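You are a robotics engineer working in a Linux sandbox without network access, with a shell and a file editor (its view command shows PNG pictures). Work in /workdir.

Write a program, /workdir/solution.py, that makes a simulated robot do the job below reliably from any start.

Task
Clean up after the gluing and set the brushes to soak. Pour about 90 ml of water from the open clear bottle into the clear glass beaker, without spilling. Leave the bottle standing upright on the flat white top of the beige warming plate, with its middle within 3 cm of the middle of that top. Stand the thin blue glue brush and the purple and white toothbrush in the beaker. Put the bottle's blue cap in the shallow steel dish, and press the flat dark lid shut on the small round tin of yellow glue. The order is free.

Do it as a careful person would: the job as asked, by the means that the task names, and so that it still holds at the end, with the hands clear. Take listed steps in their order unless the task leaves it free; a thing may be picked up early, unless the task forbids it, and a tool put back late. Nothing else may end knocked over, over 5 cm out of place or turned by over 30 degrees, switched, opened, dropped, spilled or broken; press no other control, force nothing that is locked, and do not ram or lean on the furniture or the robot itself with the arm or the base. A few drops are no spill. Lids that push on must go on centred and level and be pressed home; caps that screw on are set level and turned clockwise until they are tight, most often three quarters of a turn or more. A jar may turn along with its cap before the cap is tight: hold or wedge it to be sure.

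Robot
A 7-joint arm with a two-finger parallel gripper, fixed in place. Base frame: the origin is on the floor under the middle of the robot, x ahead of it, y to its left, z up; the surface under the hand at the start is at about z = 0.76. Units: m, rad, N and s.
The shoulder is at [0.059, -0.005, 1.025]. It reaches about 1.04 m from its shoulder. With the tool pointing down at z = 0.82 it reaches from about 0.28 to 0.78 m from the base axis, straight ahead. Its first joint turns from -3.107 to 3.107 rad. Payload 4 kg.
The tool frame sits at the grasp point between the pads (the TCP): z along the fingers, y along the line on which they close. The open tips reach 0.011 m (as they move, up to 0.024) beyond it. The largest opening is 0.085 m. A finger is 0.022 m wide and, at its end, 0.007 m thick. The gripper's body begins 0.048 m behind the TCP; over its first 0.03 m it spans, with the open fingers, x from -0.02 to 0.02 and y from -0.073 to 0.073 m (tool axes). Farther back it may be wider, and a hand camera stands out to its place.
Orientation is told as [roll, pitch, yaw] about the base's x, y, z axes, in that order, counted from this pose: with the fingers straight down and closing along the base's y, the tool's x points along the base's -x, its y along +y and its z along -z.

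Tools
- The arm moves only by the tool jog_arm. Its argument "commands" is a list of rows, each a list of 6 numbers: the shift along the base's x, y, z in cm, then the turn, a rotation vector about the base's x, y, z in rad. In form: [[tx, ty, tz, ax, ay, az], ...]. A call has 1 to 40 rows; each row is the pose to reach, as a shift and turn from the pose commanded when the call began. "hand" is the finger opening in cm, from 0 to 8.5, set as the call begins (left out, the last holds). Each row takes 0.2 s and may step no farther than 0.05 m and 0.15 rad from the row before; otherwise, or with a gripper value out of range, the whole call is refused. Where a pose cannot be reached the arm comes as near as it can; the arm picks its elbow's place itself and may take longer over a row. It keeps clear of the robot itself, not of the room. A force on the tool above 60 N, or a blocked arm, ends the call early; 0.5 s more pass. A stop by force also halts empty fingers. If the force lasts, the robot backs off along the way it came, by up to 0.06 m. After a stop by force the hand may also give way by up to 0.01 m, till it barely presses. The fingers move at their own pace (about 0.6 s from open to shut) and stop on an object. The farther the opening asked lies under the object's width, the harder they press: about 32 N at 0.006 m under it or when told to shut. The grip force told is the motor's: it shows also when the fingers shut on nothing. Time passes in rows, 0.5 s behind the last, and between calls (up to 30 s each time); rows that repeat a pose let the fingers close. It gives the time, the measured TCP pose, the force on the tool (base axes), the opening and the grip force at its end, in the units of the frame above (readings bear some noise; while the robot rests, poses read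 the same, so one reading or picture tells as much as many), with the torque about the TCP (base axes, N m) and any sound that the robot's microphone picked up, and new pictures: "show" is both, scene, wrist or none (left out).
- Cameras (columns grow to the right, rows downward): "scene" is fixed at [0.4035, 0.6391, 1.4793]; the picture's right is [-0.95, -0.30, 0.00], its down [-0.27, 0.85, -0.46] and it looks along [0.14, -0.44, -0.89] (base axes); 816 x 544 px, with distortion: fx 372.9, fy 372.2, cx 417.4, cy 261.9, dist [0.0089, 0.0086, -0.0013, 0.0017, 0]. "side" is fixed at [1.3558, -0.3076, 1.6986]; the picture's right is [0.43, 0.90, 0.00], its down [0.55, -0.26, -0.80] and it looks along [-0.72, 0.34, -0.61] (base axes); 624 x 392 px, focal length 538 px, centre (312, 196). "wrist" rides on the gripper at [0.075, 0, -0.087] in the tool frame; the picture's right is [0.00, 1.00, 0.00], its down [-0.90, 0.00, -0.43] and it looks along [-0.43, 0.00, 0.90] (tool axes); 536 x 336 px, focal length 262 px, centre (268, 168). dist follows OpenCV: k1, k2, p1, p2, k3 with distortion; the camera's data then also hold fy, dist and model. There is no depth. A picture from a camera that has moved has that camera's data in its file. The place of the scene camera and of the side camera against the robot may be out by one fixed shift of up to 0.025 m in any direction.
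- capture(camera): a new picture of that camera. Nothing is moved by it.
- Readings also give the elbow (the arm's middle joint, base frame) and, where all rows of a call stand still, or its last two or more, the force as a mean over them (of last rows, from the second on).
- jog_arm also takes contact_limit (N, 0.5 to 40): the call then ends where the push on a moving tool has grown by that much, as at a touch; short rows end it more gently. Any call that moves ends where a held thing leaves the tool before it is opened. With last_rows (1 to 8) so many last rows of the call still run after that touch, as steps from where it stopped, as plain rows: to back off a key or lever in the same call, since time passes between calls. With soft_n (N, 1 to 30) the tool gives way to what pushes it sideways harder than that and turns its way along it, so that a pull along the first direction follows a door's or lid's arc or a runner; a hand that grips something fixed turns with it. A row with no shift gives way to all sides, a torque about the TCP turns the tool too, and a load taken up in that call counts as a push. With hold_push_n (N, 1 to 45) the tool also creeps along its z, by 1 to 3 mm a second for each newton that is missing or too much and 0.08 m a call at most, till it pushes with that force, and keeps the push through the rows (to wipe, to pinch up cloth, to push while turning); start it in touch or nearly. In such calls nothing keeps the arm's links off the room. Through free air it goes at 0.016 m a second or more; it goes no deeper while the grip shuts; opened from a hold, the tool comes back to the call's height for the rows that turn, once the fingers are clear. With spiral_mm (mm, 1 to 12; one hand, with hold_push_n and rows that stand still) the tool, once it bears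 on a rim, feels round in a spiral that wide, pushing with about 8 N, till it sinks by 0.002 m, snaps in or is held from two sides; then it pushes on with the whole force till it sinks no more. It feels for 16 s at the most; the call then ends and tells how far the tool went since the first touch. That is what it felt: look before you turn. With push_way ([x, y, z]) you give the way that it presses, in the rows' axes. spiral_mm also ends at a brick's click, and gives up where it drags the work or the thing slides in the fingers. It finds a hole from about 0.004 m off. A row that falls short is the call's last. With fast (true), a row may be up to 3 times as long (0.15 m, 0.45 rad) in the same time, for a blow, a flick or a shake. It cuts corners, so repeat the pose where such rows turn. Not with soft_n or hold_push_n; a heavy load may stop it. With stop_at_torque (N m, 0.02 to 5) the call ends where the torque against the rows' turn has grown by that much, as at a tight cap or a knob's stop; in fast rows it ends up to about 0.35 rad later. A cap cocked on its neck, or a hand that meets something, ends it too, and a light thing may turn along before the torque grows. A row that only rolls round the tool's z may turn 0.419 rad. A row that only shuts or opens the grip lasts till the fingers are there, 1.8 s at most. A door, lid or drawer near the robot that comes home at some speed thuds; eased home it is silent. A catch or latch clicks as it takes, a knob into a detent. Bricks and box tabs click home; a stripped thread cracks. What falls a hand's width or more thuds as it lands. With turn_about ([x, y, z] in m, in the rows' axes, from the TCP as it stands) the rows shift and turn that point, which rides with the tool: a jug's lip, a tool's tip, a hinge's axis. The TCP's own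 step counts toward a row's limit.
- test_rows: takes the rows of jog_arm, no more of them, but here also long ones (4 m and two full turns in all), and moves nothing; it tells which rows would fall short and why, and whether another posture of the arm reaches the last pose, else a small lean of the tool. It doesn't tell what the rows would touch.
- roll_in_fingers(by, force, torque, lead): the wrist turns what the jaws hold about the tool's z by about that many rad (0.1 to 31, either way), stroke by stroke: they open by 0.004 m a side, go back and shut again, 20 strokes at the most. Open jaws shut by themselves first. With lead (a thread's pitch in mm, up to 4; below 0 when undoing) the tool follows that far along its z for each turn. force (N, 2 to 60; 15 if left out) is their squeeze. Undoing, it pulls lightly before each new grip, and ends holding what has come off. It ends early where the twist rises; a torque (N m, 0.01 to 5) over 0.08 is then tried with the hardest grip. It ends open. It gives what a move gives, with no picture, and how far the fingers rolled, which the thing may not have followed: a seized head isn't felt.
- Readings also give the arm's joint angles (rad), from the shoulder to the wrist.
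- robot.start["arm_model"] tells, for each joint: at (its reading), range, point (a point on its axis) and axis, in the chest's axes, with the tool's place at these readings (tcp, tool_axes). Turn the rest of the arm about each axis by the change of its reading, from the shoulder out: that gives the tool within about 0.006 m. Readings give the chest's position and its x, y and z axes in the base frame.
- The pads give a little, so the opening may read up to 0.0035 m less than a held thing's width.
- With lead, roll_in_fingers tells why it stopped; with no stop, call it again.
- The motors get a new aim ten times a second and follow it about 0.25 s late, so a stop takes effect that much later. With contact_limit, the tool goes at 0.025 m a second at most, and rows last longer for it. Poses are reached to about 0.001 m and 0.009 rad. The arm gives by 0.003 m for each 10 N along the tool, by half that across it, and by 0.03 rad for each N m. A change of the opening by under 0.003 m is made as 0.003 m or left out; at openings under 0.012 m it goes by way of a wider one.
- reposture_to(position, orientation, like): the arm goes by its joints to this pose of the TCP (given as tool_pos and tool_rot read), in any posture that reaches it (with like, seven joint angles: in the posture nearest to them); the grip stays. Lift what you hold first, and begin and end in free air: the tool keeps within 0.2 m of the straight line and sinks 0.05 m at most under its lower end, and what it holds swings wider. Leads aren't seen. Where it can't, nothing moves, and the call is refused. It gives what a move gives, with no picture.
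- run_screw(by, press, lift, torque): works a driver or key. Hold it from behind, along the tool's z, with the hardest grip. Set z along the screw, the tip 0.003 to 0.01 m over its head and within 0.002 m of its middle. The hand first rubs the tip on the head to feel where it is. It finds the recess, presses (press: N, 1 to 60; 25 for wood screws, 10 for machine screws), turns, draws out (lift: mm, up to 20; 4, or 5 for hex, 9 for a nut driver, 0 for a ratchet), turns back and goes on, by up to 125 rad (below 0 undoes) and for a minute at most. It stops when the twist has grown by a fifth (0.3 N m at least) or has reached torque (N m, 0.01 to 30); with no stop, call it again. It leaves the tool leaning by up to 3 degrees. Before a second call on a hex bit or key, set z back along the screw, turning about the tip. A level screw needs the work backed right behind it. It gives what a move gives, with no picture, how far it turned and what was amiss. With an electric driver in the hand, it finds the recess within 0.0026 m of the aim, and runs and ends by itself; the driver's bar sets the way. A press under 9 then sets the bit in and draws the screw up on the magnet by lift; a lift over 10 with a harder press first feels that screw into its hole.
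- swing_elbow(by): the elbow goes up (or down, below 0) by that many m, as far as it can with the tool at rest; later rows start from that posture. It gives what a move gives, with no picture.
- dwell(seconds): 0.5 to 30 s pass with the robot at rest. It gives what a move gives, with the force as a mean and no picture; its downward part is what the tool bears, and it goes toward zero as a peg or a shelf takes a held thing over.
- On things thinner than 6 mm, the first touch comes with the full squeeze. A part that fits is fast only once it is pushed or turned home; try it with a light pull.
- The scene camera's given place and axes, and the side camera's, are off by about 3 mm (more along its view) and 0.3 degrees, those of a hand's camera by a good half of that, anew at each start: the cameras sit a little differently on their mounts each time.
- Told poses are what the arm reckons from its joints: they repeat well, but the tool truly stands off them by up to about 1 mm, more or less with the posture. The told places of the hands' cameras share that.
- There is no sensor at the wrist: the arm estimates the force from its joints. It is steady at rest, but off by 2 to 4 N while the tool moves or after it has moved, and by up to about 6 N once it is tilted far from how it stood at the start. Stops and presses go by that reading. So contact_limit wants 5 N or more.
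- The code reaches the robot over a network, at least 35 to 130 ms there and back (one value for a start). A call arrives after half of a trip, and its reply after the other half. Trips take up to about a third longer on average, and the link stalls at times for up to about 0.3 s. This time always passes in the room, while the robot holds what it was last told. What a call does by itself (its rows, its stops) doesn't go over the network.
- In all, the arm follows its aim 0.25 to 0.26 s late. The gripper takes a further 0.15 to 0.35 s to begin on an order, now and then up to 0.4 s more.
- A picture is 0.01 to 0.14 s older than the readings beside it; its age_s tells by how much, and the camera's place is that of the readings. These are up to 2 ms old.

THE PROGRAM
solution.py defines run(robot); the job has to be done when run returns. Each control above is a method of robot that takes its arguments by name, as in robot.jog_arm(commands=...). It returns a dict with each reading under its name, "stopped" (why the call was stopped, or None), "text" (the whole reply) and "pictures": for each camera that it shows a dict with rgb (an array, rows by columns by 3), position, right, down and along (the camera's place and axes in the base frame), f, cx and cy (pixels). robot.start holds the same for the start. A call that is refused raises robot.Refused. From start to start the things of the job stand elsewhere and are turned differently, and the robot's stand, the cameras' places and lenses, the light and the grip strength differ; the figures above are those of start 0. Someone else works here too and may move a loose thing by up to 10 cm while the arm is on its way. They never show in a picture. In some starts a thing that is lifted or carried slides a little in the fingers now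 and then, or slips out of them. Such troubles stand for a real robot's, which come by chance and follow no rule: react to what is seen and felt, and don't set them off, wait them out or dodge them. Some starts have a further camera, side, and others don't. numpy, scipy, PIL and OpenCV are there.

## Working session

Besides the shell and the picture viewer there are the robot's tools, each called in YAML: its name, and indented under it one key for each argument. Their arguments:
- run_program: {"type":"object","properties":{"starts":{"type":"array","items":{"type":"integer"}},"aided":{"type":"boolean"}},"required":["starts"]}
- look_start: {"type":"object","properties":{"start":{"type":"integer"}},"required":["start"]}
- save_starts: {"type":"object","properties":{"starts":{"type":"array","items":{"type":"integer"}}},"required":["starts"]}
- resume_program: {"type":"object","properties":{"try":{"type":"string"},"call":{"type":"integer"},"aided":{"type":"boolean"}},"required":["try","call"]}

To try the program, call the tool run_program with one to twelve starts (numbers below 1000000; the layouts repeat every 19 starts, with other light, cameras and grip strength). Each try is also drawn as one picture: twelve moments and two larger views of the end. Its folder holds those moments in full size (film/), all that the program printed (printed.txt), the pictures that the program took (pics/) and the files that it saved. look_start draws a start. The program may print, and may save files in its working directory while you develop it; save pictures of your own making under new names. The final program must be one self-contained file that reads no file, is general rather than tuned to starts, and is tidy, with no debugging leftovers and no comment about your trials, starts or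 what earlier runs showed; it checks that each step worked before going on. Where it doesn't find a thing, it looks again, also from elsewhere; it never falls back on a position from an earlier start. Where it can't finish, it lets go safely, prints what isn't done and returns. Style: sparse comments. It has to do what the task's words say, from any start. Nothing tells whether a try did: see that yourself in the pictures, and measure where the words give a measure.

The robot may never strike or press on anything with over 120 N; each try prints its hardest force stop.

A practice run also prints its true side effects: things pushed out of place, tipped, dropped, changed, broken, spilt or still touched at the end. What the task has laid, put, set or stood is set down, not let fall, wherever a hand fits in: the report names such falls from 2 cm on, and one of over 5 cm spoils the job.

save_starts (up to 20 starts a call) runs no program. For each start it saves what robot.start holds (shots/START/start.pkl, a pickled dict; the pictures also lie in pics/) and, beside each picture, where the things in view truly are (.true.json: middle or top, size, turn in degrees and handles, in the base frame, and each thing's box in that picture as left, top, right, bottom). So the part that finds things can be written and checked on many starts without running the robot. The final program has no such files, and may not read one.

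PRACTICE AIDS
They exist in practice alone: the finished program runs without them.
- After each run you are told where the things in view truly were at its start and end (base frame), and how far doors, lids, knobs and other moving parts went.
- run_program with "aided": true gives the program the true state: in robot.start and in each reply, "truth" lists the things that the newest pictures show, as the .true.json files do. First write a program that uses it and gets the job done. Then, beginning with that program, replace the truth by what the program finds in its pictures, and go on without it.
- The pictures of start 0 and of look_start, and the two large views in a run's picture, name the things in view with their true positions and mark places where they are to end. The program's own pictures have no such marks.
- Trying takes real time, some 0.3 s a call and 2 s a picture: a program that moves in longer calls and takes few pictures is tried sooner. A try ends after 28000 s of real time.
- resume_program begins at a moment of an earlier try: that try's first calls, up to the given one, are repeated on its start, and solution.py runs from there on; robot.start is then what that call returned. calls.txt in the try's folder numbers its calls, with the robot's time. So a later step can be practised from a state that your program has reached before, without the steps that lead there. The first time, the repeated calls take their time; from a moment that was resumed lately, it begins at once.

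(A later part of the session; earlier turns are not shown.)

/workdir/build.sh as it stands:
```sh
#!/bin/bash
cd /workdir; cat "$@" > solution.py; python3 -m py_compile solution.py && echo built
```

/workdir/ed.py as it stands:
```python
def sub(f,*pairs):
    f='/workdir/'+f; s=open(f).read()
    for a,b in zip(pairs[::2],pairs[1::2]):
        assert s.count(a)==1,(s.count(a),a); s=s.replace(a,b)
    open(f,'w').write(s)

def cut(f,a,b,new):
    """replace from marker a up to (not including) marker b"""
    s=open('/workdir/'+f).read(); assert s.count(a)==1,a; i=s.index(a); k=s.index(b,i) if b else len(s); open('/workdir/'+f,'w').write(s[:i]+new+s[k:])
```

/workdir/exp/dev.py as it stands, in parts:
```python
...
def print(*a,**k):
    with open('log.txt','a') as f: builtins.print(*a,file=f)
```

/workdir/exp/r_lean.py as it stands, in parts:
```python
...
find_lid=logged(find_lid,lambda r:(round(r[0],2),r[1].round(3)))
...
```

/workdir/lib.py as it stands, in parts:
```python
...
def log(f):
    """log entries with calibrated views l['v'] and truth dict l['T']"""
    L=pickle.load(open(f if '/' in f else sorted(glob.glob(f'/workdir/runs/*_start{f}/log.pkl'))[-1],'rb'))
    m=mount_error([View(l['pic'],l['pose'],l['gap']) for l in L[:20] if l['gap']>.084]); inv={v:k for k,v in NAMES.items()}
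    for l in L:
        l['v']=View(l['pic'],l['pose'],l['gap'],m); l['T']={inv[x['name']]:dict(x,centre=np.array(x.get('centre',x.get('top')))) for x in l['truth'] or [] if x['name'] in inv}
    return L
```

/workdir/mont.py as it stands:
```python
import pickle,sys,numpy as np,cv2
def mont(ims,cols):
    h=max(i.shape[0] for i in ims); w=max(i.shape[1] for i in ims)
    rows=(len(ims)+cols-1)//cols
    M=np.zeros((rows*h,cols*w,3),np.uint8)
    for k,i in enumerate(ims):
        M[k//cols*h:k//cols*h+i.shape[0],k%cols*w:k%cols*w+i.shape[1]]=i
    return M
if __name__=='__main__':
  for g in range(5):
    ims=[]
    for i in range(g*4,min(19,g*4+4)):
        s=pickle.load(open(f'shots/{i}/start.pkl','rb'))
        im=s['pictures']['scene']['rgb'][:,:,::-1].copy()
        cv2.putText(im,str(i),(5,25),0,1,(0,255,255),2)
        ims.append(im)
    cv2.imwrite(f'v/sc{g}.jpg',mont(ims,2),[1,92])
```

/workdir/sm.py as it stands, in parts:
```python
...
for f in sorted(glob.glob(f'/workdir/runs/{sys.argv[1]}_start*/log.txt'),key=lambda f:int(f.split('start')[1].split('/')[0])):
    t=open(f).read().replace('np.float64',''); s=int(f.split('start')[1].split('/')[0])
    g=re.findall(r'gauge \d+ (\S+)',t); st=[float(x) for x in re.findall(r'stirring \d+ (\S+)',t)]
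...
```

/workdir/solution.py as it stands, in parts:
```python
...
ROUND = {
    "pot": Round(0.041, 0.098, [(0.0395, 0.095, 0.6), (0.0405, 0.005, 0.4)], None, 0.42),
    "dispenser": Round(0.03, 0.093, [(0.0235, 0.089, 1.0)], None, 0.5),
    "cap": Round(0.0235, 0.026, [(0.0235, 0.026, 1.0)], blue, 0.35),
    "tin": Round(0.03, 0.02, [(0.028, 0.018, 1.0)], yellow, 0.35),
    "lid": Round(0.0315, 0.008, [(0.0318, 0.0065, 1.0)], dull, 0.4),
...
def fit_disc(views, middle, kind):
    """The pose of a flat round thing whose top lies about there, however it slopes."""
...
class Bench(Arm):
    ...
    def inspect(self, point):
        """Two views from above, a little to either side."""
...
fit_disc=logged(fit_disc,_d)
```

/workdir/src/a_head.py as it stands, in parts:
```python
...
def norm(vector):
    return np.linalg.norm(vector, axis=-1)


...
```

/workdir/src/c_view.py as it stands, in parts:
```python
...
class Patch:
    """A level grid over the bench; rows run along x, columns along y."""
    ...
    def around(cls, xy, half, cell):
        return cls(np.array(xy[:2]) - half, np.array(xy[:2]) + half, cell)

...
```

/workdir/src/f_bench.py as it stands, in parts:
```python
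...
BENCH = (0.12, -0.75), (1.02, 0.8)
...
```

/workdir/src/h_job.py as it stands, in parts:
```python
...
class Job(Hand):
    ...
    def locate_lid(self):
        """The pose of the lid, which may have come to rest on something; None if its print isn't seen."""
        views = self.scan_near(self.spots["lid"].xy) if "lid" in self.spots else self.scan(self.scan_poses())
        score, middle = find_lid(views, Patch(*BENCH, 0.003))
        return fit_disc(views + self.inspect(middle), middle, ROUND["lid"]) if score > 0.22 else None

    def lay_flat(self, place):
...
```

```bash
cd /workdir && for s in runs/038_*; do echo == $s; grep -v "plan \|held \|refit\|->\|tin_shut" $s/log.txt | sed -n '/got lid/,$p' | cut -c1-230 | sed 's/np.float64//g' | head -32; done
```

```text
== runs/038_start76038
  got lid 156.5 0.0624 33.0
  jog 180.3 to [0.7109 0.443  0.7773] at [0.7107, 0.4429, 0.7894] load z 0.7912 F [0.9, 1.3, 1.3] 0.0624 32.6 stopped in row 11: the force on the tool changed by as much  
SCEN flip [{'name': 'glue tin lid', 'centre': [0.707, 0.422, 0.764], 'size': [0.063, 0.063, 0.008], 'yaw': -157.0, 'tilt': 180, 'foot_top_z': [0.76, 0.768]}]
shut the tin shut_tin 195.1
   find_lid 30 (0.1, array([0.347, 0.507, 0.768]))
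  detect 36 lid 6 True [0.7056 0.4222] moved 44 err None
   find_lid 38 (0.0, array([0.656, 0.372, 0.768]))
  detect 39 lid 1 True [0.7074 0.4222] moved 2 err [0.4 0.2]
  got lid 241.9 0.0631 32.0
  refused [0.71 0.43 1.07] [ 0.23  1.01  0.    0.71 -1.14  1.3   1.61] t: 245.8 | force: [1.5, 0.2, -0.5] | wrist_torque: [0.11, 0.61, -0.04] | finger_gap: 0.0631 | finger_force: 32.5
  refused [0.71 0.43 1.07] [ 0.22  1.03  0.    0.67 -1.14  1.32  1.59] t: 245.8 | force: [1.5, 0.2, -0.5] | wrist_torque: [0.11, 0.61, -0.04] | finger_gap: 0.0631 | finger_force: 32.5
  refused [0.71 0.46 1.07] [ 0.27  1.03  0.    0.67 -1.14  1.28  1.57] t: 245.8 | force: [1.5, 0.2, -0.5] | wrist_torque: [0.11, 0.61, -0.04] | finger_gap: 0.0631 | finger_force: 32.5
  refused [0.75 0.39 1.07] [ 0.75  0.74 -0.    1.27  1.38  0.67 -1.7 ] t: 245.8 | force: [1.5, 0.2, -0.5] | wrist_torque: [0.11, 0.61, -0.04] | finger_gap: 0.0631 | finger_force: 32.5
  refused [0.51 0.55 1.07] [ 0.7   0.6  -0.61  1.67  1.87  0.8  -1.94] t: 245.8 | force: [1.5, 0.2, -0.5] | wrist_torque: [0.11, 0.61, -0.04] | finger_gap: 0.0631 | finger_force: 32.5
  refused [0.79 0.39 1.07] [ 0.71  0.8  -0.    1.14  1.31  0.65 -1.59] t: 245.8 | force: [1.5, 0.2, -0.5] | wrist_torque: [0.11, 0.61, -0.04] | finger_gap: 0.0631 | finger_force: 32.5
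  refused [0.8  0.44 1.07] [ 0.31  0.9  -0.    0.93 -1.18  0.71  1.45] t: 245.8 | force: [1.5, 0.2, -0.5] | wrist_torque: [0.11, 0.61, -0.04] | finger_gap: 0.0631 | finger_force: 32.5
  refused [0.7  0.49 1.07] [ 0.32  1.03  0.    0.67 -1.14  1.23  1.55] t: 245.8 | force: [1.5, 0.2, -0.5] | wrist_torque: [0.11, 0.61, -0.04] | finger_gap: 0.0631 | finger_force: 32.5
  refused [0.82 0.39 1.07] [ 0.67  0.87 -0.    1.    1.21  0.64 -1.46] t: 245.8 | force: [1.5, 0.2, -0.5] | wrist_torque: [0.11, 0.61, -0.04] | finger_gap: 0.0631 | finger_force: 32.5
  refused [0.71 0.4  1.07] [ 0.18  0.98  0.    0.76 -1.15  1.33  1.66] t: 245.8 | force: [1.5, 0.2, -0.5] | wrist_torque: [0.11, 0.61, -0.04] | finger_gap: 0.0631 | finger_force: 32.5
  refused [0.8  0.47 1.07] [ 0.36  0.94 -0.    0.86 -1.13  0.68  1.37] t: 245.8 | force: [1.5, 0.2, -0.5] | wrist_torque: [0.11, 0.61, -0.04] | finger_gap: 0.0631 | finger_force: 32.5
  refused [0.73 0.19 1.07] [-0.13  1.03  0.    0.67 -1.11  1.64  1.74] t: 245.8 | force: [1.5, 0.2, -0.5] | wrist_torque: [0.11, 0.61, -0.04] | finger_gap: 0.0631 | finger_force: 32.5
  refused [0.71 0.19 1.07] [-0.14  0.96  0.    0.8  -1.1   1.61  1.81] t: 245.8 | force: [1.5, 0.2, -0.5] | wrist_torque: [0.11, 0.61, -0.04] | finger_gap: 0.0631 | finger_force: 32.5
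  refused [0.79 0.48 1.07] [ 0.6   0.81 -0.01  1.12  0.67  0.12 -0.7 ] t: 245.8 | force: [1.5, 0.2, -0.5] | wrist_torque: [0.11, 0.61, -0.04] | finger_gap: 0.0631 | finger_force: 32.5
  refused [0.73 0.19 1.07] [-0.09  0.66  0.    1.41 -1.33  1.    1.91] t: 245.8 | force: [1.5, 0.2, -0.5] | wrist_torque: [0.11, 0.61, -0.04] | finger_gap: 0.0631 | finger_force: 32.5
  refused [0.58 0.6  1.07] [ 1.18  0.93 -0.    0.87  1.18  1.13 -1.62] t: 245.8 | force: [1.5, 0.2, -0.5] | wrist_torque: [0.11, 0.61, -0.04] | finger_gap: 0.0631 | finger_force: 32.5
  refused [0.7  0.47 1.07] [ 0.29  1.03  0.    0.67 -1.14  1.26  1.56] t: 245.8 | force: [1.5, 0.2, -0.5] | wrist_torque: [0.11, 0.61, -0.04] | finger_gap: 0.0631 | finger_force: 32.5
  refused [0.52 0.58 1.07] [ 1.21  0.57  0.61  1.69 -2.03  0.53  1.94] t: 245.8 | force: [1.5, 0.2, -0.5] | wrist_torque: [0.11, 0.61, -0.04] | finger_gap: 0.0631 | finger_force: 32.5
  refused [0.84 0.19 1.07] [-0.08  0.92  0.    0.9  -1.19  1.07  1.62] t: 245.8 | force: [1.5, 0.2, -0.5] | wrist_torque: [0.11, 0.61, -0.04] | finger_gap: 0.0631 | finger_force: 32.5
  refused [0.84 0.44 1.07] [ 0.3   1.01 -0.    0.71 -1.07  0.78  1.31] t: 245.8 | force: [1.5, 0.2, -0.5] | wrist_torque: [0.11, 0.61, -0.04] | finger_gap: 0.0631 | finger_force: 32.5
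  refused [0.55 0.59 1.07] [ 0.74  0.68 -0.55  1.49  1.81  0.75 -1.83] t: 245.8 | force: [1.5, 0.2, -0.5] | wrist_torque: [0.11, 0.61, -0.04] | finger_gap: 0.0631 | finger_force: 32.5
  refused [0.61 0.6  1.07] [ 1.14  0.97 -0.    0.78  1.15  1.1  -1.54] t: 245.8 | force: [1.5, 0.2, -0.5] | wrist_torque: [0.11, 0.61, -0.04] | finger_gap: 0.0631 | finger_force: 32.5
  refused [0.5  0.57 1.07] [ 0.59  0.65  0.    1.44 -1.4   0.86  1.89] t: 245.8 | force: [1.5, 0.2, -0.5] | wrist_torque: [0.11, 0.61, -0.04] | finger_gap: 0.0631 | finger_force: 32.5
== runs/038_start76039
  got lid 139.1 0.0627 35.2
  jog 160.5 to [0.65   0.3201 0.777 ] at [0.651, 0.3201, 0.7898] load z 0.7918 F [1.7, -1.1, 4.3] 0.0627 34.2 stopped in row 10: the force on the tool changed by as much  
SCEN flip [{'name': 'glue tin lid', 'centre': [0.635, 0.327, 0.764], 'size': [0.063, 0.063, 0.008], 'yaw': 139.0, 'tilt': 180, 'foot_top_z': [0.76, 0.768]}]
shut the tin shut_tin 177.3
   find_lid 30 (0.07, array([0.402, 0.506, 0.768]))
  detect 36 lid 6 True [0.6355 0.3263] moved 38 err [ 0.5 -0.7]
   find_lid 38 (0.0, array([0.585, 0.276, 0.768]))
  detect 39 lid 1 True [0.6331 0.3267] moved 2 err [-1.9 -0.3]
  got lid 223.2 0.0627 35.3
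  refused [0.65 0.34 1.07] [ 0.94  0.79  0.    1.17  1.18  1.32 -1.88] t: 227.2 | force: [0.3, -0.8, 2.3] | wrist_torque: [0.04, 0.4, 0.05] | finger_gap: 0.0627 | finger_force: 34.2
  refused [0.61 0.29 1.07] [ 1.13  1.08  0.78  0.69  0.45  1.69 -1.66] t: 227.2 | force: [0.3, -0.8, 2.3] | wrist_torque: [0.04, 0.4, 0.05] | finger_gap: 0.0627 | finger_force: 34.2
  refused [0.57 0.32 1.07] [ 1.2   1.08  0.78  0.69  0.44  1.75 -1.7 ] t: 227.2 | force: [0.3, -0.8, 2.3] | wrist_torque: [0.04, 0.4, 0.05] | finger_gap: 0.0627 | finger_force: 34.2
  refused [0.84 0.26 1.07] [ 0.63  1.03 -0.    0.67  1.13  1.14 -1.5 ] t: 227.2 | force: [0.3, -0.8, 2.3] | wrist_torque: [0.04, 0.4, 0.05] | finger_gap: 0.0627 | finger_force: 34.2
  jog 245.1 to [0.4931 0.164  0.7765] at [0.4933, 0.1634, 0.7903] load z 0.7928 F [0.6, -0.4, 0.4] 0.0627 34.6 stopped in row 9: the force on the tool changed by as much a 
   find_lid 45 (0.74, array([0.497, 0.155, 0.768]))
   fit_disc 47 ('lift', (-1.0), 'tilt', 0, (0, array([ 0.3,  0.7, -1. ])))
  detect 48 lid 1 True [0.4956 0.1539] moved 2 err [-1.4 -0.1]
  got lid 297.1 0.0627 34.9
  detect 49 tin 1 True [0.8594 0.1794] moved 2 err [-0.6 -0.6]
  detect 50 lid 1 True [0.8622 0.1751] moved 0 err [-0.8  0.1]
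  jog 352.0 to [0.8584 0.1751 0.7899] at [0.8595, 0.1754, 0.8054] load z None F [-6.5, -3.0, 16.9] 0.0 25.5  : snap
  detect 52 lid 2 True [0.8644 0.1754] moved 2 err [0.4 0.4]
  detect 54 lid 2 True [0.8644 0.1755] moved 0 err [0.4 0.5]
The job is done.
== runs/038_start76040
  got lid 140.6 0.0624 21.5
  jog 168.8 to [0.6958 0.2385 0.7766] at [0.6962, 0.2387, 0.7886] load z 0.791 F [-3.1, 1.8, -0.8] 0.0624 22.0 stopped in row 12: the force on the tool changed by as much  
SCEN flip [{'name': 'glue tin lid', 'centre': [0.698, 0.225, 0.764], 'size': [0.063, 0.063, 0.008], 'yaw': -117.0, 'tilt': 180, 'foot_top_z': [0.76, 0.768]}]
shut the tin shut_tin 182.8
   find_lid 30 (0.09, array([0.498, 0.435, 0.768]))
  detect 36 lid 6 True [0.6975 0.2253] moved 36 err [-0.5  0.3]
   find_lid 38 (0.0, array([0.647, 0.175, 0.768]))
  detect 39 lid 1 True [0.6981 0.2261] moved 1 err [0.1 1.1]
  got lid 236.8 0.0628 21.8
  refused [0.7  0.24 1.07] [-0.06  0.91  0.    0.9  -1.12  1.52  1.82] t: 241.1 | force: [-3.4, 3.1, 0.3] | wrist_torque: [-0.32, -0.36, -0.32] | finger_gap: 0.0628 | finger_force: 21.8
  refused [0.7  0.2  1.07] [-0.12  0.92  0.    0.88 -1.1   1.57  1.84] t: 241.1 | force: [-3.4, 3.1, 0.3] | wrist_torque: [-0.32, -0.36, -0.32] | finger_gap: 0.0628 | finger_force: 21.8
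  refused [0.72 0.24 1.07] [-0.    0.64  0.    1.46 -1.38  0.91  1.91] t: 241.1 | force: [-3.4, 3.1, 0.3] | wrist_torque: [-0.32, -0.36, -0.32] | finger_gap: 0.0628 | finger_force: 21.8
  refused [0.72 0.21 1.07] [-0.07  0.64  0.    1.46 -1.35  0.97  1.92] t: 241.1 | force: [-3.4, 3.1, 0.3] | wrist_torque: [-0.32, -0.36, -0.32] | finger_gap: 0.0628 | finger_force: 21.8
  refused [0.73 0.24 1.07] [-0.06  1.02  0.    0.67 -1.11  1.57  1.71] t: 241.1 | force: [-3.4, 3.1, 0.3] | wrist_torque: [-0.32, -0.36, -0.32] | finger_gap: 0.0628 | finger_force: 21.8
  refused [0.73 0.2  1.07] [-0.11  1.02  0.    0.67 -1.11  1.61  1.73] t: 241.1 | force: [-3.4, 3.1, 0.3] | wrist_torque: [-0.32, -0.36, -0.32] | finger_gap: 0.0628 | finger_force: 21.8
  refused [0.7  0.17 1.07] [-0.17  0.94  0.    0.85 -1.09  1.62  1.85] t: 241.1 | force: [-3.4, 3.1, 0.3] | wrist_torque: [-0.32, -0.36, -0.32] | finger_gap: 0.0628 | finger_force: 21.8
  refused [0.76 0.24 1.07] [-0.    0.71 -0.    1.32 -1.33  0.93  1.83] t: 241.1 | force: [-3.4, 3.1, 0.3] | wrist_torque: [-0.32, -0.36, -0.32] | finger_gap: 0.0628 | finger_force: 21.8
  refused [0.66 0.17 1.07] [-0.18  0.84  0.    1.05 -1.09  1.58  1.94] t: 241.1 | force: [-3.4, 3.1, 0.3] | wrist_torque: [-0.32, -0.36, -0.32] | finger_gap: 0.0628 | finger_force: 21.8
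  refused [0.75 0.2  1.07] [ 0.65  0.73  0.    1.28  1.28  1.05 -1.83] t: 241.1 | force: [-3.4, 3.1, 0.3] | wrist_torque: [-0.32, -0.36, -0.32] | finger_gap: 0.0628 | finger_force: 21.8
  refused [0.72 0.17 1.07] [-0.13  0.65  0.    1.44 -1.32  1.03  1.93] t: 241.1 | force: [-3.4, 3.1, 0.3] | wrist_torque: [-0.32, -0.36, -0.32] | finger_gap: 0.0628 | finger_force: 21.8
  refused [0.73 0.27 1.07] [-0.01  1.02  0.    0.67 -1.12  1.52  1.69] t: 241.1 | force: [-3.4, 3.1, 0.3] | wrist_torque: [-0.32, -0.36, -0.32] | finger_gap: 0.0628 | finger_force: 21.8
  refused [0.76 0.21 1.07] [-0.06  0.71  0.    1.31 -1.31  0.98  1.84] t: 241.1 | force: [-3.4, 3.1, 0.3] | wrist_torque: [-0.32, -0.36, -0.32] | finger_gap: 0.0628 | finger_force: 21.8
  refused [0.73 0.24 1.07] [-0.06  1.02  0.    0.67 -1.11  1.56  1.71] t: 241.1 | force: [-3.4, 3.1, 0.3] | wrist_torque: [-0.32, -0.36, -0.32] | finger_gap: 0.0628 | finger_force: 21.8
  refused [0.72 0.17 1.07] [-0.16  1.02  0.    0.67 -1.1   1.66  1.76] t: 241.1 | force: [-3.4, 3.1, 0.3] | wrist_torque: [-0.32, -0.36, -0.32] | finger_gap: 0.0628 | finger_force: 21.8
  refused [0.75 0.18 1.07] [ 0.52  0.54  0.64  1.75 -1.94  0.69  1.97] t: 241.1 | force: [-3.4, 3.1, 0.3] | wrist_torque: [-0.32, -0.36, -0.32] | finger_gap: 0.0628 | finger_force: 21.8
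  refused [0.73 0.21 1.07] [-0.11  1.02  0.    0.67 -1.11  1.61  1.73] t: 241.1 | force: [-3.4, 3.1, 0.3] | wrist_torque: [-0.32, -0.36, -0.32] | finger_gap: 0.0628 | finger_force: 21.8
  refused [0.74 0.16 1.07] [ 0.64  1.02  0.    0.67  1.11  1.62 -1.73] t: 241.1 | force: [-3.4, 3.1, 0.3] | wrist_torque: [-0.32, -0.36, -0.32] | finger_gap: 0.0628 | finger_force: 21.8
  refused [0.66 0.13 1.07] [-0.24  0.86  0.    1.01 -1.07  1.64  1.95] t: 241.1 | force: [-3.4, 3.1, 0.3] | wrist_torque: [-0.32, -0.36, -0.32] | finger_gap: 0.0628 | finger_force: 21.8
  refused [0.76 0.17 1.07] [-0.13  0.72  0.    1.3  -1.29  1.04  1.85] t: 241.1 | force: [-3.4, 3.1, 0.3] | wrist_torque: [-0.32, -0.36, -0.32] | finger_gap: 0.0628 | finger_force: 21.8
  refused [0.69 0.17 1.07] [ 0.22  0.62  0.58  1.59 -1.57  1.3   2.04] t: 241.1 | force: [-3.4, 3.1, 0.3] | wrist_torque: [-0.32, -0.36, -0.32] | finger_gap: 0.0628 | finger_force: 21.8
  jog 263.9 to [0.7134 0.2025 0.776 ] at [0.7133, 0.2026, 0.7892] load z 0.7922 F [-0.2, -1.9, 0.2] 0.0628 22.0 stopped in row 11: the force on the tool changed by as much  
   find_lid 45 (0.65, array([0.699, 0.204, 0.768]))
== runs/038_start76041
  got lid 88.9 0.0634 33.7
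SCEN charger_top [0.555 0.061]
shut the tin shut_tin 114.3
   find_lid 26 (0.59, array([0.554, 0.06 , 0.8  ]))
   fit_disc 28 ('lift', (29.6), 'tilt', 1, (0, array([-0. , -0.7,  2.6])))
  got lid 156.2 0.0634 34.6
  jog 167.7 to [0.49   0.1719 0.7653] at [0.4899, 0.1722, 0.779] load z 0.7617 F [-1.2, -1.2, -0.5] 0.0634 33.6 stopped in row 9: the force on the tool changed by as much a 
  detect 29 lid 1 True [0.49   0.1724] moved 1 err [0.  0.4]
  got lid 188.9 0.0634 34.2
  detect 30 tin 1 True [0.7161 0.0954] moved 1 err [0.1 0.4]
  jog 212.7 to [0.7146 0.0911 0.7806] at [0.7155, 0.0912, 0.7919] load z 0.7713 F [-5.0, -1.1, 14.8] 0.0634 33.5  : snap
  detect 32 lid 2 True [0.7169 0.091 ] moved 1 err [0.9 0. ]
  detect 34 lid 2 True [0.7166 0.0913] moved 0 err [0.6 0.3]
The job is done.
== runs/038_start76042
  got lid 131.3 0.0623 27.7
  jog 156.5 to [0.4657 0.3898 0.7768] at [0.4659, 0.3897, 0.7883] load z 0.7905 F [-1.8, 1.3, 2.2] 0.0623 27.8 stopped in row 10: the force on the tool changed by as much  
SCEN flip [{'name': 'glue tin lid', 'centre': [0.453, 0.398, 0.764], 'size': [0.063, 0.063, 0.008], 'yaw': -4.0, 'tilt': 180, 'foot_top_z': [0.76, 0.768]}]
shut the tin shut_tin 173.8
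   find_lid 30 (0.04, array([0.251, 0.411, 0.8  ]))
  detect 36 lid 6 True [0.4506 0.3978] moved 40 err [-2.4 -0.2]
   find_lid 38 (0.0, array([0.401, 0.348, 0.768]))
  detect 39 lid 1 True [0.453  0.3996] moved 3 err [0.  1.6]
  got lid 222.9 0.0619 27.8
  jog 244.8 to [0.4679 0.4111 0.7764] at [0.4677, 0.4111, 0.7877] load z 0.7904 F [-1.2, 1.4, -1.3] 0.0619 27.6 stopped in row 12: the force on the tool changed by as much  
   find_lid 45 (0.73, array([0.461, 0.414, 0.768]))
   fit_disc 47 ('lift', (1.0), 'tilt', 1, (0, array([-2.1, -0.3,  1. ])))
  detect 48 lid 1 True [0.4617 0.4144] moved 1 err [-1.3 -0.6]
  got lid 290.5 0.0627 27.6
  detect 49 tin 1 True [0.7193 0.3391] moved 1 err [-1.7  1.1]
  jog 311.5 to [0.7223 0.3376 0.7836] at [0.7226, 0.3378, 0.7962] load z 0.7726 F [-6.3, -3.6, 12.7] 0.0627 27.9  : snap
  detect 51 lid 2 True [0.7231 0.3374] moved 1 err [-1.9  1.4]
  detect 53 lid 2 True [0.7232 0.3373] moved 0 err [-1.8  1.3]
The job is done.
== runs/038_start76045
  got lid 133.7 0.0632 37.9
  jog 153.7 to [ 0.5006 -0.0115  0.7768] at [0.5003, -0.0115, 0.789] load z 0.7913 F [1.1, 1.8, 2.6] 0.0632 38.0 stopped in row 11: the force on the tool changed by as much  
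SCEN flip [{'name': 'glue tin lid', 'centre': [0.501, 0.001, 0.764], 'size': [0.063, 0.063, 0.008], 'yaw': 44.0, 'tilt': 180, 'foot_top_z': [0.76, 0.768]}]
shut the tin shut_tin 170.4
   find_lid 30 (0.03, array([0.271, 0.053, 0.768]))
  detect 36 lid 6 True [ 0.5006 -0.0006] moved 34 err [-0.4 -1.6]
   find_lid 38 (0.0, array([ 0.451, -0.051,  0.768]))
  detect 39 lid 1 True [ 5.013e-01 -1.000e-04] moved 1 err [ 0.3 -1.1]
  got lid 212.5 0.0632 37.7
  refused [ 0.5  -0.01  1.07] [ 0.87  0.66  0.55  1.5   0.69  1.55 -2.11] t: 216.6 | force: [0.7, 1.4, 1.3] | wrist_torque: [0.19, 0.09, -0.05] | finger_gap: 0.0632 | finger_force: 37.6
  refused [0.5  0.02 1.07] [ 0.9   0.7   0.52  1.43  0.67  1.63 -2.12] t: 216.6 | force: [0.7, 1.4, 1.3] | wrist_torque: [0.19, 0.09, -0.05] | finger_gap: 0.0632 | finger_force: 37.6
  refused [0.56 0.05 1.07] [ 1.09  0.57  0.62  1.69  0.88  1.19 -2.04] t: 216.6 | force: [0.7, 1.4, 1.3] | wrist_torque: [0.19, 0.09, -0.05] | finger_gap: 0.0632 | finger_force: 37.6
  refused [0.54 0.06 1.07] [ 1.03  0.89  0.9   1.22  0.41  1.61 -1.87] t: 216.6 | force: [0.7, 1.4, 1.3] | wrist_torque: [0.19, 0.09, -0.05] | finger_gap: 0.0632 | finger_force: 37.6
  refused [0.57 0.06 1.07] [ 0.94  0.94  0.86  1.08  0.42  1.66 -1.83] t: 216.6 | force: [0.7, 1.4, 1.3] | wrist_torque: [0.19, 0.09, -0.05] | finger_gap: 0.0632 | finger_force: 37.6
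  refused [ 0.52 -0.02  1.07] [ 1.41  0.65  1.23  1.93  0.69  0.82 -1.83] t: 216.6 | force: [0.7, 1.4, 1.3] | wrist_torque: [0.19, 0.09, -0.05] | finger_gap: 0.0632 | finger_force: 37.6
  jog 237.7 to [0.6647 0.0549 0.7761] at [0.6643, 0.0548, 0.7893] load z 0.7923 F [1.3, 1.2, 3.1] 0.0632 38.0 stopped in row 11: the force on the tool changed by as much  
   find_lid 45 (0.58, array([0.659, 0.062, 0.768]))
   fit_disc 47 ('lift', (0.0), 'tilt', 2, (0, array([-0.3, -1.4,  0. ])))
  detect 48 lid 1 True [0.6585 0.0623] moved 1 err [ 0.5 -0.7]
  got lid 285.1 0.0628 37.3
  detect 49 tin 1 True [0.7706 0.0245] moved 0 err [-0.4 -0.5]
  jog 305.9 to [0.7688 0.0206 0.7822] at [0.7694, 0.0202, 0.7944] load z 0.7722 F [-4.8, 0.1, 15.8] 0.0628 38.0  : snap
  detect 51 lid 2 True [0.7705 0.0198] moved 0 err [-0.5 -1.2]
  detect 53 lid 2 True [0.7703 0.0199] moved 0 err [-0.7 -1.1]
The job is done.
== runs/038_start76046
  got lid 146.4 0.0631 20.4
SCEN dish60cap [0.495 0.1  ]
shut the tin shut_tin 165.6
   find_lid 28 (0.19, array([0.482, 0.101, 0.776]))
  detect 34 lid 6 False False moved False err False
  detect 54 lid 20 False False moved False err False
shut the tin: the lid is nowhere to be seen
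shut the tin shut_tin 233.1
   find_lid 60 (0.24, array([0.482, 0.101, 0.776]))
   fit_disc 62 ('lift', (21.3), 'tilt', 38, (45, array([-3.1, -1. , -0.5])))
  got lid 266.6 0.0628 20.9
  jog 281.1 to [0.5077 0.1318 0.7683] at [0.5076, 0.1313, 0.7814] load z 0.7611 F [0.5, 0.4, 0.9] 0.0628 20.7 stopped in row 10: the force on the tool changed by as much  
  detect 63 lid 1 True [0.5095 0.1314] moved 1 err [-1.5 -0.6]
  got lid 305.6 0.0628 20.6
  detect 64 tin 1 True [0.8145 0.1882] moved 1 err [-0.5  0.2]
  jog 328.0 to [0.8176 0.1871 0.782 ] at [0.8185, 0.187, 0.7948] load z 0.7728 F [-5.2, -0.9, 14.9] 0.0628 21.1  : snap
  detect 66 lid 2 True [0.8194 0.1863] moved 1 err [-0.6  0.3]
  detect 68 lid 2 True [0.8193 0.1862] moved 0 err [-0.7  0.2]
The job is done.
== runs/038_start76047
  got lid 141.1 0.0632 26.9
SCEN dish45cap [0.456 0.005]
shut the tin shut_tin 159.1
   find_lid 28 (0.37, array([ 0.459, -0.002,  0.792]))
   fit_disc 30 ('lift', (20.7), 'tilt', 43, (43, array([ 0.9,  0.3, -0.3])))
  got lid 190.9 0.0624 26.4
  jog 203.9 to [ 0.4559 -0.0406  0.7671] at [0.456, -0.0408, 0.7804] load z 0.7613 F [-2.2, -0.3, 1.2] 0.0624 26.8 stopped in row 10: the force on the tool changed by as much  
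  detect 31 lid 1 True [ 0.4554 -0.0405] moved 1 err [ 0.4 -0.5]
  got lid 234.2 0.0624 26.4
  detect 32 tin 1 True [ 0.7666 -0.0104] moved 1 err [0.6 0.6]
  jog 256.2 to [ 0.7675 -0.0149  0.7804] at [0.7678, -0.0147, 0.793] load z 0.7726 F [-6.6, -0.8, 17.3] 0.0624 26.5  : snap
  detect 34 lid 2 True [ 0.77   -0.0132] moved 1 err [1.  0.8]
  detect 36 lid 2 True [ 0.7703 -0.0133] moved 0 err [1.3 0.7]
The job is done.
== runs/038_start76048
  got lid 136.7 0.0624 41.3
  jog 164.3 to [0.7099 0.3425 0.7769] at [0.7101, 0.3422, 0.7906] load z 0.7928 F [0.7, 0.9, 4.1] 0.0624 42.1 stopped in row 11: the force on the tool changed by as much  
SCEN flip [{'name': 'glue tin lid', 'centre': [0.713, 0.322, 0.764], 'size': [0.063, 0.063, 0.008], 'yaw': -112.0, 'tilt': 180, 'foot_top_z': [0.76, 0.768]}]
shut the tin shut_tin 178.9
   find_lid 30 (0.06, array([0.295, 0.456, 0.768]))
  detect 36 lid 6 True [0.7133 0.3214] moved 44 err [ 0.3 -0.6]
   find_lid 38 (0.0, array([0.663, 0.271, 0.768]))
  detect 39 lid 1 True [0.7132 0.3216] moved 0 err [ 0.2 -0.4]
  got lid 224.9 0.0624 41.6
  refused [0.71 0.33 1.07] [ 0.08  0.97  0.    0.79 -1.14  1.42  1.7 ] t: 228.8 | force: [0.2, 0.8, 3.1] | wrist_torque: [-0.53, -0.19, 0.15] | finger_gap: 0.0624 | finger_force: 41.1
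  refused [0.73 0.33 1.07] [ 0.08  1.02 -0.    0.67 -1.13  1.45  1.65] t: 228.8 | force: [0.2, 0.8, 3.1] | wrist_torque: [-0.53, -0.19, 0.15] | finger_gap: 0.0624 | finger_force: 41.1
  refused [0.73 0.37 1.07] [ 0.13  1.02 -0.    0.67 -1.13  1.4   1.63] t: 228.8 | force: [0.2, 0.8, 3.1] | wrist_torque: [-0.53, -0.19, 0.15] | finger_gap: 0.0624 | finger_force: 41.1
  refused [0.71 0.3  1.07] [ 0.03  0.96  0.    0.8  -1.13  1.46  1.73] t: 228.8 | force: [0.2, 0.8, 3.1] | wrist_torque: [-0.53, -0.19, 0.15] | finger_gap: 0.0624 | finger_force: 41.1
  refused [0.71 0.37 1.07] [ 0.13  0.98 -0.    0.76 -1.14  1.38  1.67] t: 228.8 | force: [0.2, 0.8, 3.1] | wrist_torque: [-0.53, -0.19, 0.15] | finger_gap: 0.0624 | finger_force: 41.1
  refused [0.73 0.3  1.07] [ 0.03  1.02 -0.    0.67 -1.13  1.49  1.67] t: 228.8 | force: [0.2, 0.8, 3.1] | wrist_torque: [-0.53, -0.19, 0.15] | finger_gap: 0.0624 | finger_force: 41.1
  refused [0.72 0.4  1.07] [ 0.18  1.02 -0.    0.67 -1.13  1.36  1.61] t: 228.8 | force: [0.2, 0.8, 3.1] | wrist_torque: [-0.53, -0.19, 0.15] | finger_gap: 0.0624 | finger_force: 41.1
  refused [0.74 0.37 1.07] [ 0.86  1.02 -0.    0.67  1.13  1.35 -1.6 ] t: 228.8 | force: [0.2, 0.8, 3.1] | wrist_torque: [-0.53, -0.19, 0.15] | finger_gap: 0.0624 | finger_force: 41.1
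  refused [0.79 0.29 1.07] [ 0.85  0.71  0.52  1.41  1.13  0.25 -1.62] t: 228.8 | force: [0.2, 0.8, 3.1] | wrist_torque: [-0.53, -0.19, 0.15] | finger_gap: 0.0624 | finger_force: 41.1
  refused [0.81 0.3  1.07] [ 0.1   0.84 -0.    1.06 -1.25  0.88  1.64] t: 228.8 | force: [0.2, 0.8, 3.1] | wrist_torque: [-0.53, -0.19, 0.15] | finger_gap: 0.0624 | finger_force: 41.1
  refused [0.71 0.43 1.07] [ 0.23  1.02 -0.    0.67 -1.14  1.32  1.59] t: 228.8 | force: [0.2, 0.8, 3.1] | wrist_torque: [-0.53, -0.19, 0.15] | finger_gap: 0.0624 | finger_force: 41.1
  refused [0.81 0.34 1.07] [ 0.15  0.85 -0.    1.04 -1.24  0.84  1.6 ] t: 228.8 | force: [0.2, 0.8, 3.1] | wrist_torque: [-0.53, -0.19, 0.15] | finger_gap: 0.0624 | finger_force: 41.1
  jog 248.8 to [0.5879 0.4733 0.7768] at [0.588, 0.4737, 0.79] load z 0.7924 F [1.6, -0.6, 2.9] 0.0624 41.7 stopped in row 11: the force on the tool changed by as much  
   find_lid 45 (0.69, array([0.581, 0.478, 0.768]))
   fit_disc 47 ('lift', (0.0), 'tilt', 2, (0, array([-0. ,  0.7,  0. ])))
  detect 48 lid 1 True [0.5821 0.476 ] moved 1 err [ 0.1 -0. ]
  got lid 295.2 0.0629 42.2
  detect 49 tin 1 True [0.7605 0.1361] moved 0 err [ 0.5 -0.9]
  jog 318.4 to [0.7622 0.1323 0.7819] at [0.7632, 0.1324, 0.7952] load z 0.7733 F [-6.2, -0.2, 17.2] 0.0629 42.0  : snap
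  detect 51 lid 2 True [0.7641 0.1322] moved 0 err [0.1 0.2]
  detect 53 lid 2 True [0.764  0.1323] moved 0 err [0.  0.3]
The job is done.
```

```bash
cd /workdir && ./build.sh src/[a-z]_*.py && sed -n 1,60p lib.py | cut -c1-200; ls t10*.py; cat t105.py 2>/dev/null | head -40
```

```text
built
import pickle,glob,os,sys,time
import numpy as np
def load(parts='a_head b_kin c_view d_find e_arm f_bench'):
    g={}
    for p in parts.split():
        f=f'/workdir/src/{p}.py'
        if os.path.exists(f): exec(compile(open(f).read(),f,'exec'),g)
    return g
G=load(); globals().update({k:v for k,v in G.items() if not k.startswith('__')})
NAMES=dict(bottle='rinse bottle',beaker='lab beaker',cap='cap',dish='screw dish',tin='tin of ultraviolet glue',lid='glue tin lid',pot='tool pot',plate='warming plate')
NAMES.update({'glue brush':'glue brush','toothbrush':'toothbrush'})
def scan(f,n=None):
    L=pickle.load(open(f,'rb'))[:n]; T={}
    for l in L:
        for x in l['truth'] or []: T.setdefault(x['name'],dict(x,centre=x.get('centre',x.get('top'))))
    return [View(l['pic'],l['pose'],l['gap']) for l in L],{k:T[v] for k,v in NAMES.items() if v in T}
SCANS=sorted(glob.glob('/workdir/runs/009_*/log.pkl'))
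OLD=sorted(glob.glob('/workdir/runs/007_*/log.pkl'))
def log(f):
    """log entries with calibrated views l['v'] and truth dict l['T']"""
    L=pickle.load(open(f if '/' in f else sorted(glob.glob(f'/workdir/runs/*_start{f}/log.pkl'))[-1],'rb'))
    m=mount_error([View(l['pic'],l['pose'],l['gap']) for l in L[:20] if l['gap']>.084]); inv={v:k for k,v in NAMES.items()}
    for l in L:
        l['v']=View(l['pic'],l['pose'],l['gap'],m); l['T']={inv[x['name']]:dict(x,centre=np.array(x.get('centre',x.get('top')))) for x in l['truth'] or [] if x['name'] in inv}
    return L
t10.py
t100.py
t101.py
t102.py
t103.py
t104.py
t105.py
t106.py
t107.py
t108.py
from lib import *
exec(open('lean.py').read())
from mont import mont
ims=[]
for d in sorted(glob.glob('runs/036_*')):
    L=log(d+'/log.pkl'); T=[l['T']['lid'] for l in L[-8:] if 'lid' in l['T']][-1]; c=T['centre']
    V=[l['v'] for l in L[-8:]]
    s,p=find_print(V[:6],Patch(*BENCH,.003)); t=time.time(); out=[]
    for vs in V,V[-2:]:
        pl,R=fit_disc(vs,p,ROUND['lid']); out.append(f"err {(1000*(pl+.004*R[:,2]-c)).round(1)} tilt {np.degrees(np.arccos(R[2,2])):.0f} dir {np.degrees(bearing(R[:,2])):.0f}")
        if vs is V:
          for v in V[-2:]:
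            x,y=v.pixels(c); im=cv2.resize(cv2.getRectSubPix(v.rgb.astype(np.uint8),(90,90),(float(x),float(y)))[...,::-1],None,fx=4,fy=4,interpolation=cv2.INTER_CUBIC)
            for q in (v.pixels(placed((pl,R),circle(.0315,.008,24)))-[x,y]+45)*4: cv2.circle(im,tuple(np.round(q).astype(int)),1,(0,0,255),-1)
            ims.append(im)
    print(d[-5:],T['tilt'],*out,round(time.time()-t,1))
cv2.imwrite('v/s.jpg',mont(ims,4),[1,93])
```

```bash
cd /workdir && cat > t109.py <<'E'
from lib import *
import re
for d in sorted(glob.glob('runs/03[678]_*')):
    L=log(d+'/log.pkl'); txt=open(d+'/log.txt').read(); out=[]
    if '036' in d: idx=[len(L)]
    else: idx=[int(m) for m in re.findall(r'fit_disc (\d+)',txt)][:3]
    for i in idx:
        V=[l['v'] for l in L[i-8:i]]; T=[l['T']['lid'] for l in L[i-2:i] if 'lid' in l['T']]
        s,p=find_lid(V[:6],Patch(*BENCH,.003)); near=Patch.around(p[:2],.04,.003)
        s2,p2=find_lid(V[6:],near); s3,p3=find_lid(V,near)
        out.append(f"tilt {T and T[0].get('tilt')} scan {s:.2f} close {s2:.2f} all {s3:.2f}"+(f" err {1000*norm(p-T[0]['centre']):.0f} {1000*norm(p2-T[0]['centre']):.0f} {1000*norm(p3-T[0]['centre']):.0f}" if T else ''))
    print(d[5:],' | '.join(out),flush=True)
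E
timeout 580 python3 t109.py
```

```text
036_start76000 tilt 41 scan 0.43 close 0.39 all 0.45 err 7 2 2
036_start76001 tilt 8 scan 0.59 close 0.54 all 0.63 err 5 5 5
036_start76002 tilt 37 scan 0.57 close 0.53 all 0.61 err 6 6 6
036_start76003 tilt 4 scan 0.63 close 0.52 all 0.64 err 3 3 3
036_start76004 tilt 22 scan 0.62 close 0.54 all 0.65 err 7 6 7
036_start76005 tilt 18 scan 0.55 close 0.45 all 0.57 err 3 3 3
036_start76007 tilt 41 scan 0.46 close 0.40 all 0.49 err 10 15 3
036_start76008 tilt 47 scan 0.37 close 0.31 all 0.39 err 4 10 10
037_start76019 tilt 1 scan 0.60 close 0.41 all 0.60 err 3 10 3 | tilt 0 scan 0.60 close 0.41 all 0.61 err 4 28 4 | tilt 0 scan 0.61 close 0.41 all 0.61 err 4 28 4
037_start76020 tilt 8 scan 0.58 close 0.51 all 0.61 err 4 12 4
037_start76021 tilt 38 scan 0.38 close 0.51 all 0.50 err 2 2 2
037_start76022 tilt 0 scan 0.45 close 0.51 all 0.53 err 2 9 1 | tilt 0 scan 0.59 close 0.52 all 0.60 err 9 9 9 | tilt 6 scan 0.62 close 0.52 all 0.62 err 9 9 1
037_start76023 tilt 24 scan 0.61 close 0.57 all 0.64 err 9 8 8
037_start76024 tilt 21 scan 0.48 close 0.37 all 0.47 err 5 6 5
037_start76026 
037_start76028 tilt 20 scan 0.44 close 0.35 all 0.45 err 3 9 3 | tilt 0 scan 0.55 close 0.39 all 0.56 err 3 20 3 | tilt 0 scan 0.68 close 0.49 all 0.68 err 3 5 3
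037_start76030 tilt 31 scan 0.49 close 0.39 all 0.48 err 4 12 4
038_start76038 tilt 0 scan 0.67 close 0.55 all 0.68 err 4 4 4
038_start76039 tilt 0 scan 0.71 close 0.60 all 0.75 err 4 4 4
038_start76040 tilt 0 scan 0.49 close 0.53 all 0.49 err 4 4 12
038_start76041 tilt 0 scan 0.44 close 0.50 all 0.48 err 17 9 17
038_start76042 tilt 0 scan 0.60 close 0.53 all 0.63 err 5 44 5
038_start76045 tilt 0 scan 0.58 close 0.42 all 0.60 err 4 12 4
038_start76046 tilt 45 scan 0.21 close 0.31 all 0.26 err 16 17 2
038_start76047 tilt 43 scan 0.30 close 0.40 all 0.33 err 9 17 2
038_start76048 tilt 0 scan 0.48 close 0.59 all 0.60 err 4 12 4
```

```bash
cd /workdir && cat > e1.py <<'E'
from ed import *
sub('src/h_job.py','''        return fit_disc(views + self.inspect(middle), middle, ROUND["lid"]) if score > 0.22 else None
''','''        if score > 0.12:
            views += self.inspect(middle)
            score, middle = find_lid(views, Patch.around(middle[:2], 0.04, 0.003))
        return fit_disc(views, middle, ROUND["lid"]) if score > 0.2 else None
''')
E
PYTHONPATH=. python3 e1.py; ./build.sh src/[a-z]_*.py; python3 unused.py; wc -l solution.py
```

```text
built
unused local yellow {'r'}
unused local pale {'g'}
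unused def run
1917 lines; longest 133
1916 solution.py
```

```bash
cd /workdir && (timeout 400 python3 t100.py 0 8 > /tmp/a.txt 2>&1 & timeout 400 python3 t100.py 8 16 > /tmp/b.txt 2>&1; wait; cat /tmp/a.txt /tmp/b.txt | cut -c1-150); cp solution.py bak/solution_039.py; cp -r src bak/src_039
```

```text
0 ok L18 w18 p52 c15 l21 g5 t25 25s
1 ok L15 w12 p43 c18 l16 g7 t33 22s
2 ok L17 w37 p49 c27 l8 g7 t31 25s
3 ok L16 w24 p49 c27 l21 g5 t23 17s
4 ok L13 w28 p53 c33 l22 g9 t36 30s
5 ok L12 w23 p49 c32 l14 g11 t20 27s
6 ok L14 w25 p67 c19 l26 g7 t7 19s
7 ok L2 w26 p56 c34 l23 g12 t22 27s
8 ok L13 w22 p53 c30 l25 g3 t14 26s
9 ok L13 w28 p61 c31 l4 g9 t13 22s
10 ok L15 w38 p49 c15 l21 g1 t18 33s
11 ok L4 w22 p50 c34 l9 g9 t24 27s
12 ok L5 w26 p50 c28 l21 g7 t34 41s
13 ok L0 w22 p49 c27 l27 g12 t24 28s
14 ok L4 w36 p50 c35 l9 g11 t19 32s
15 ok L1 w16 p51 c25 l3 g9 t26 22s
```

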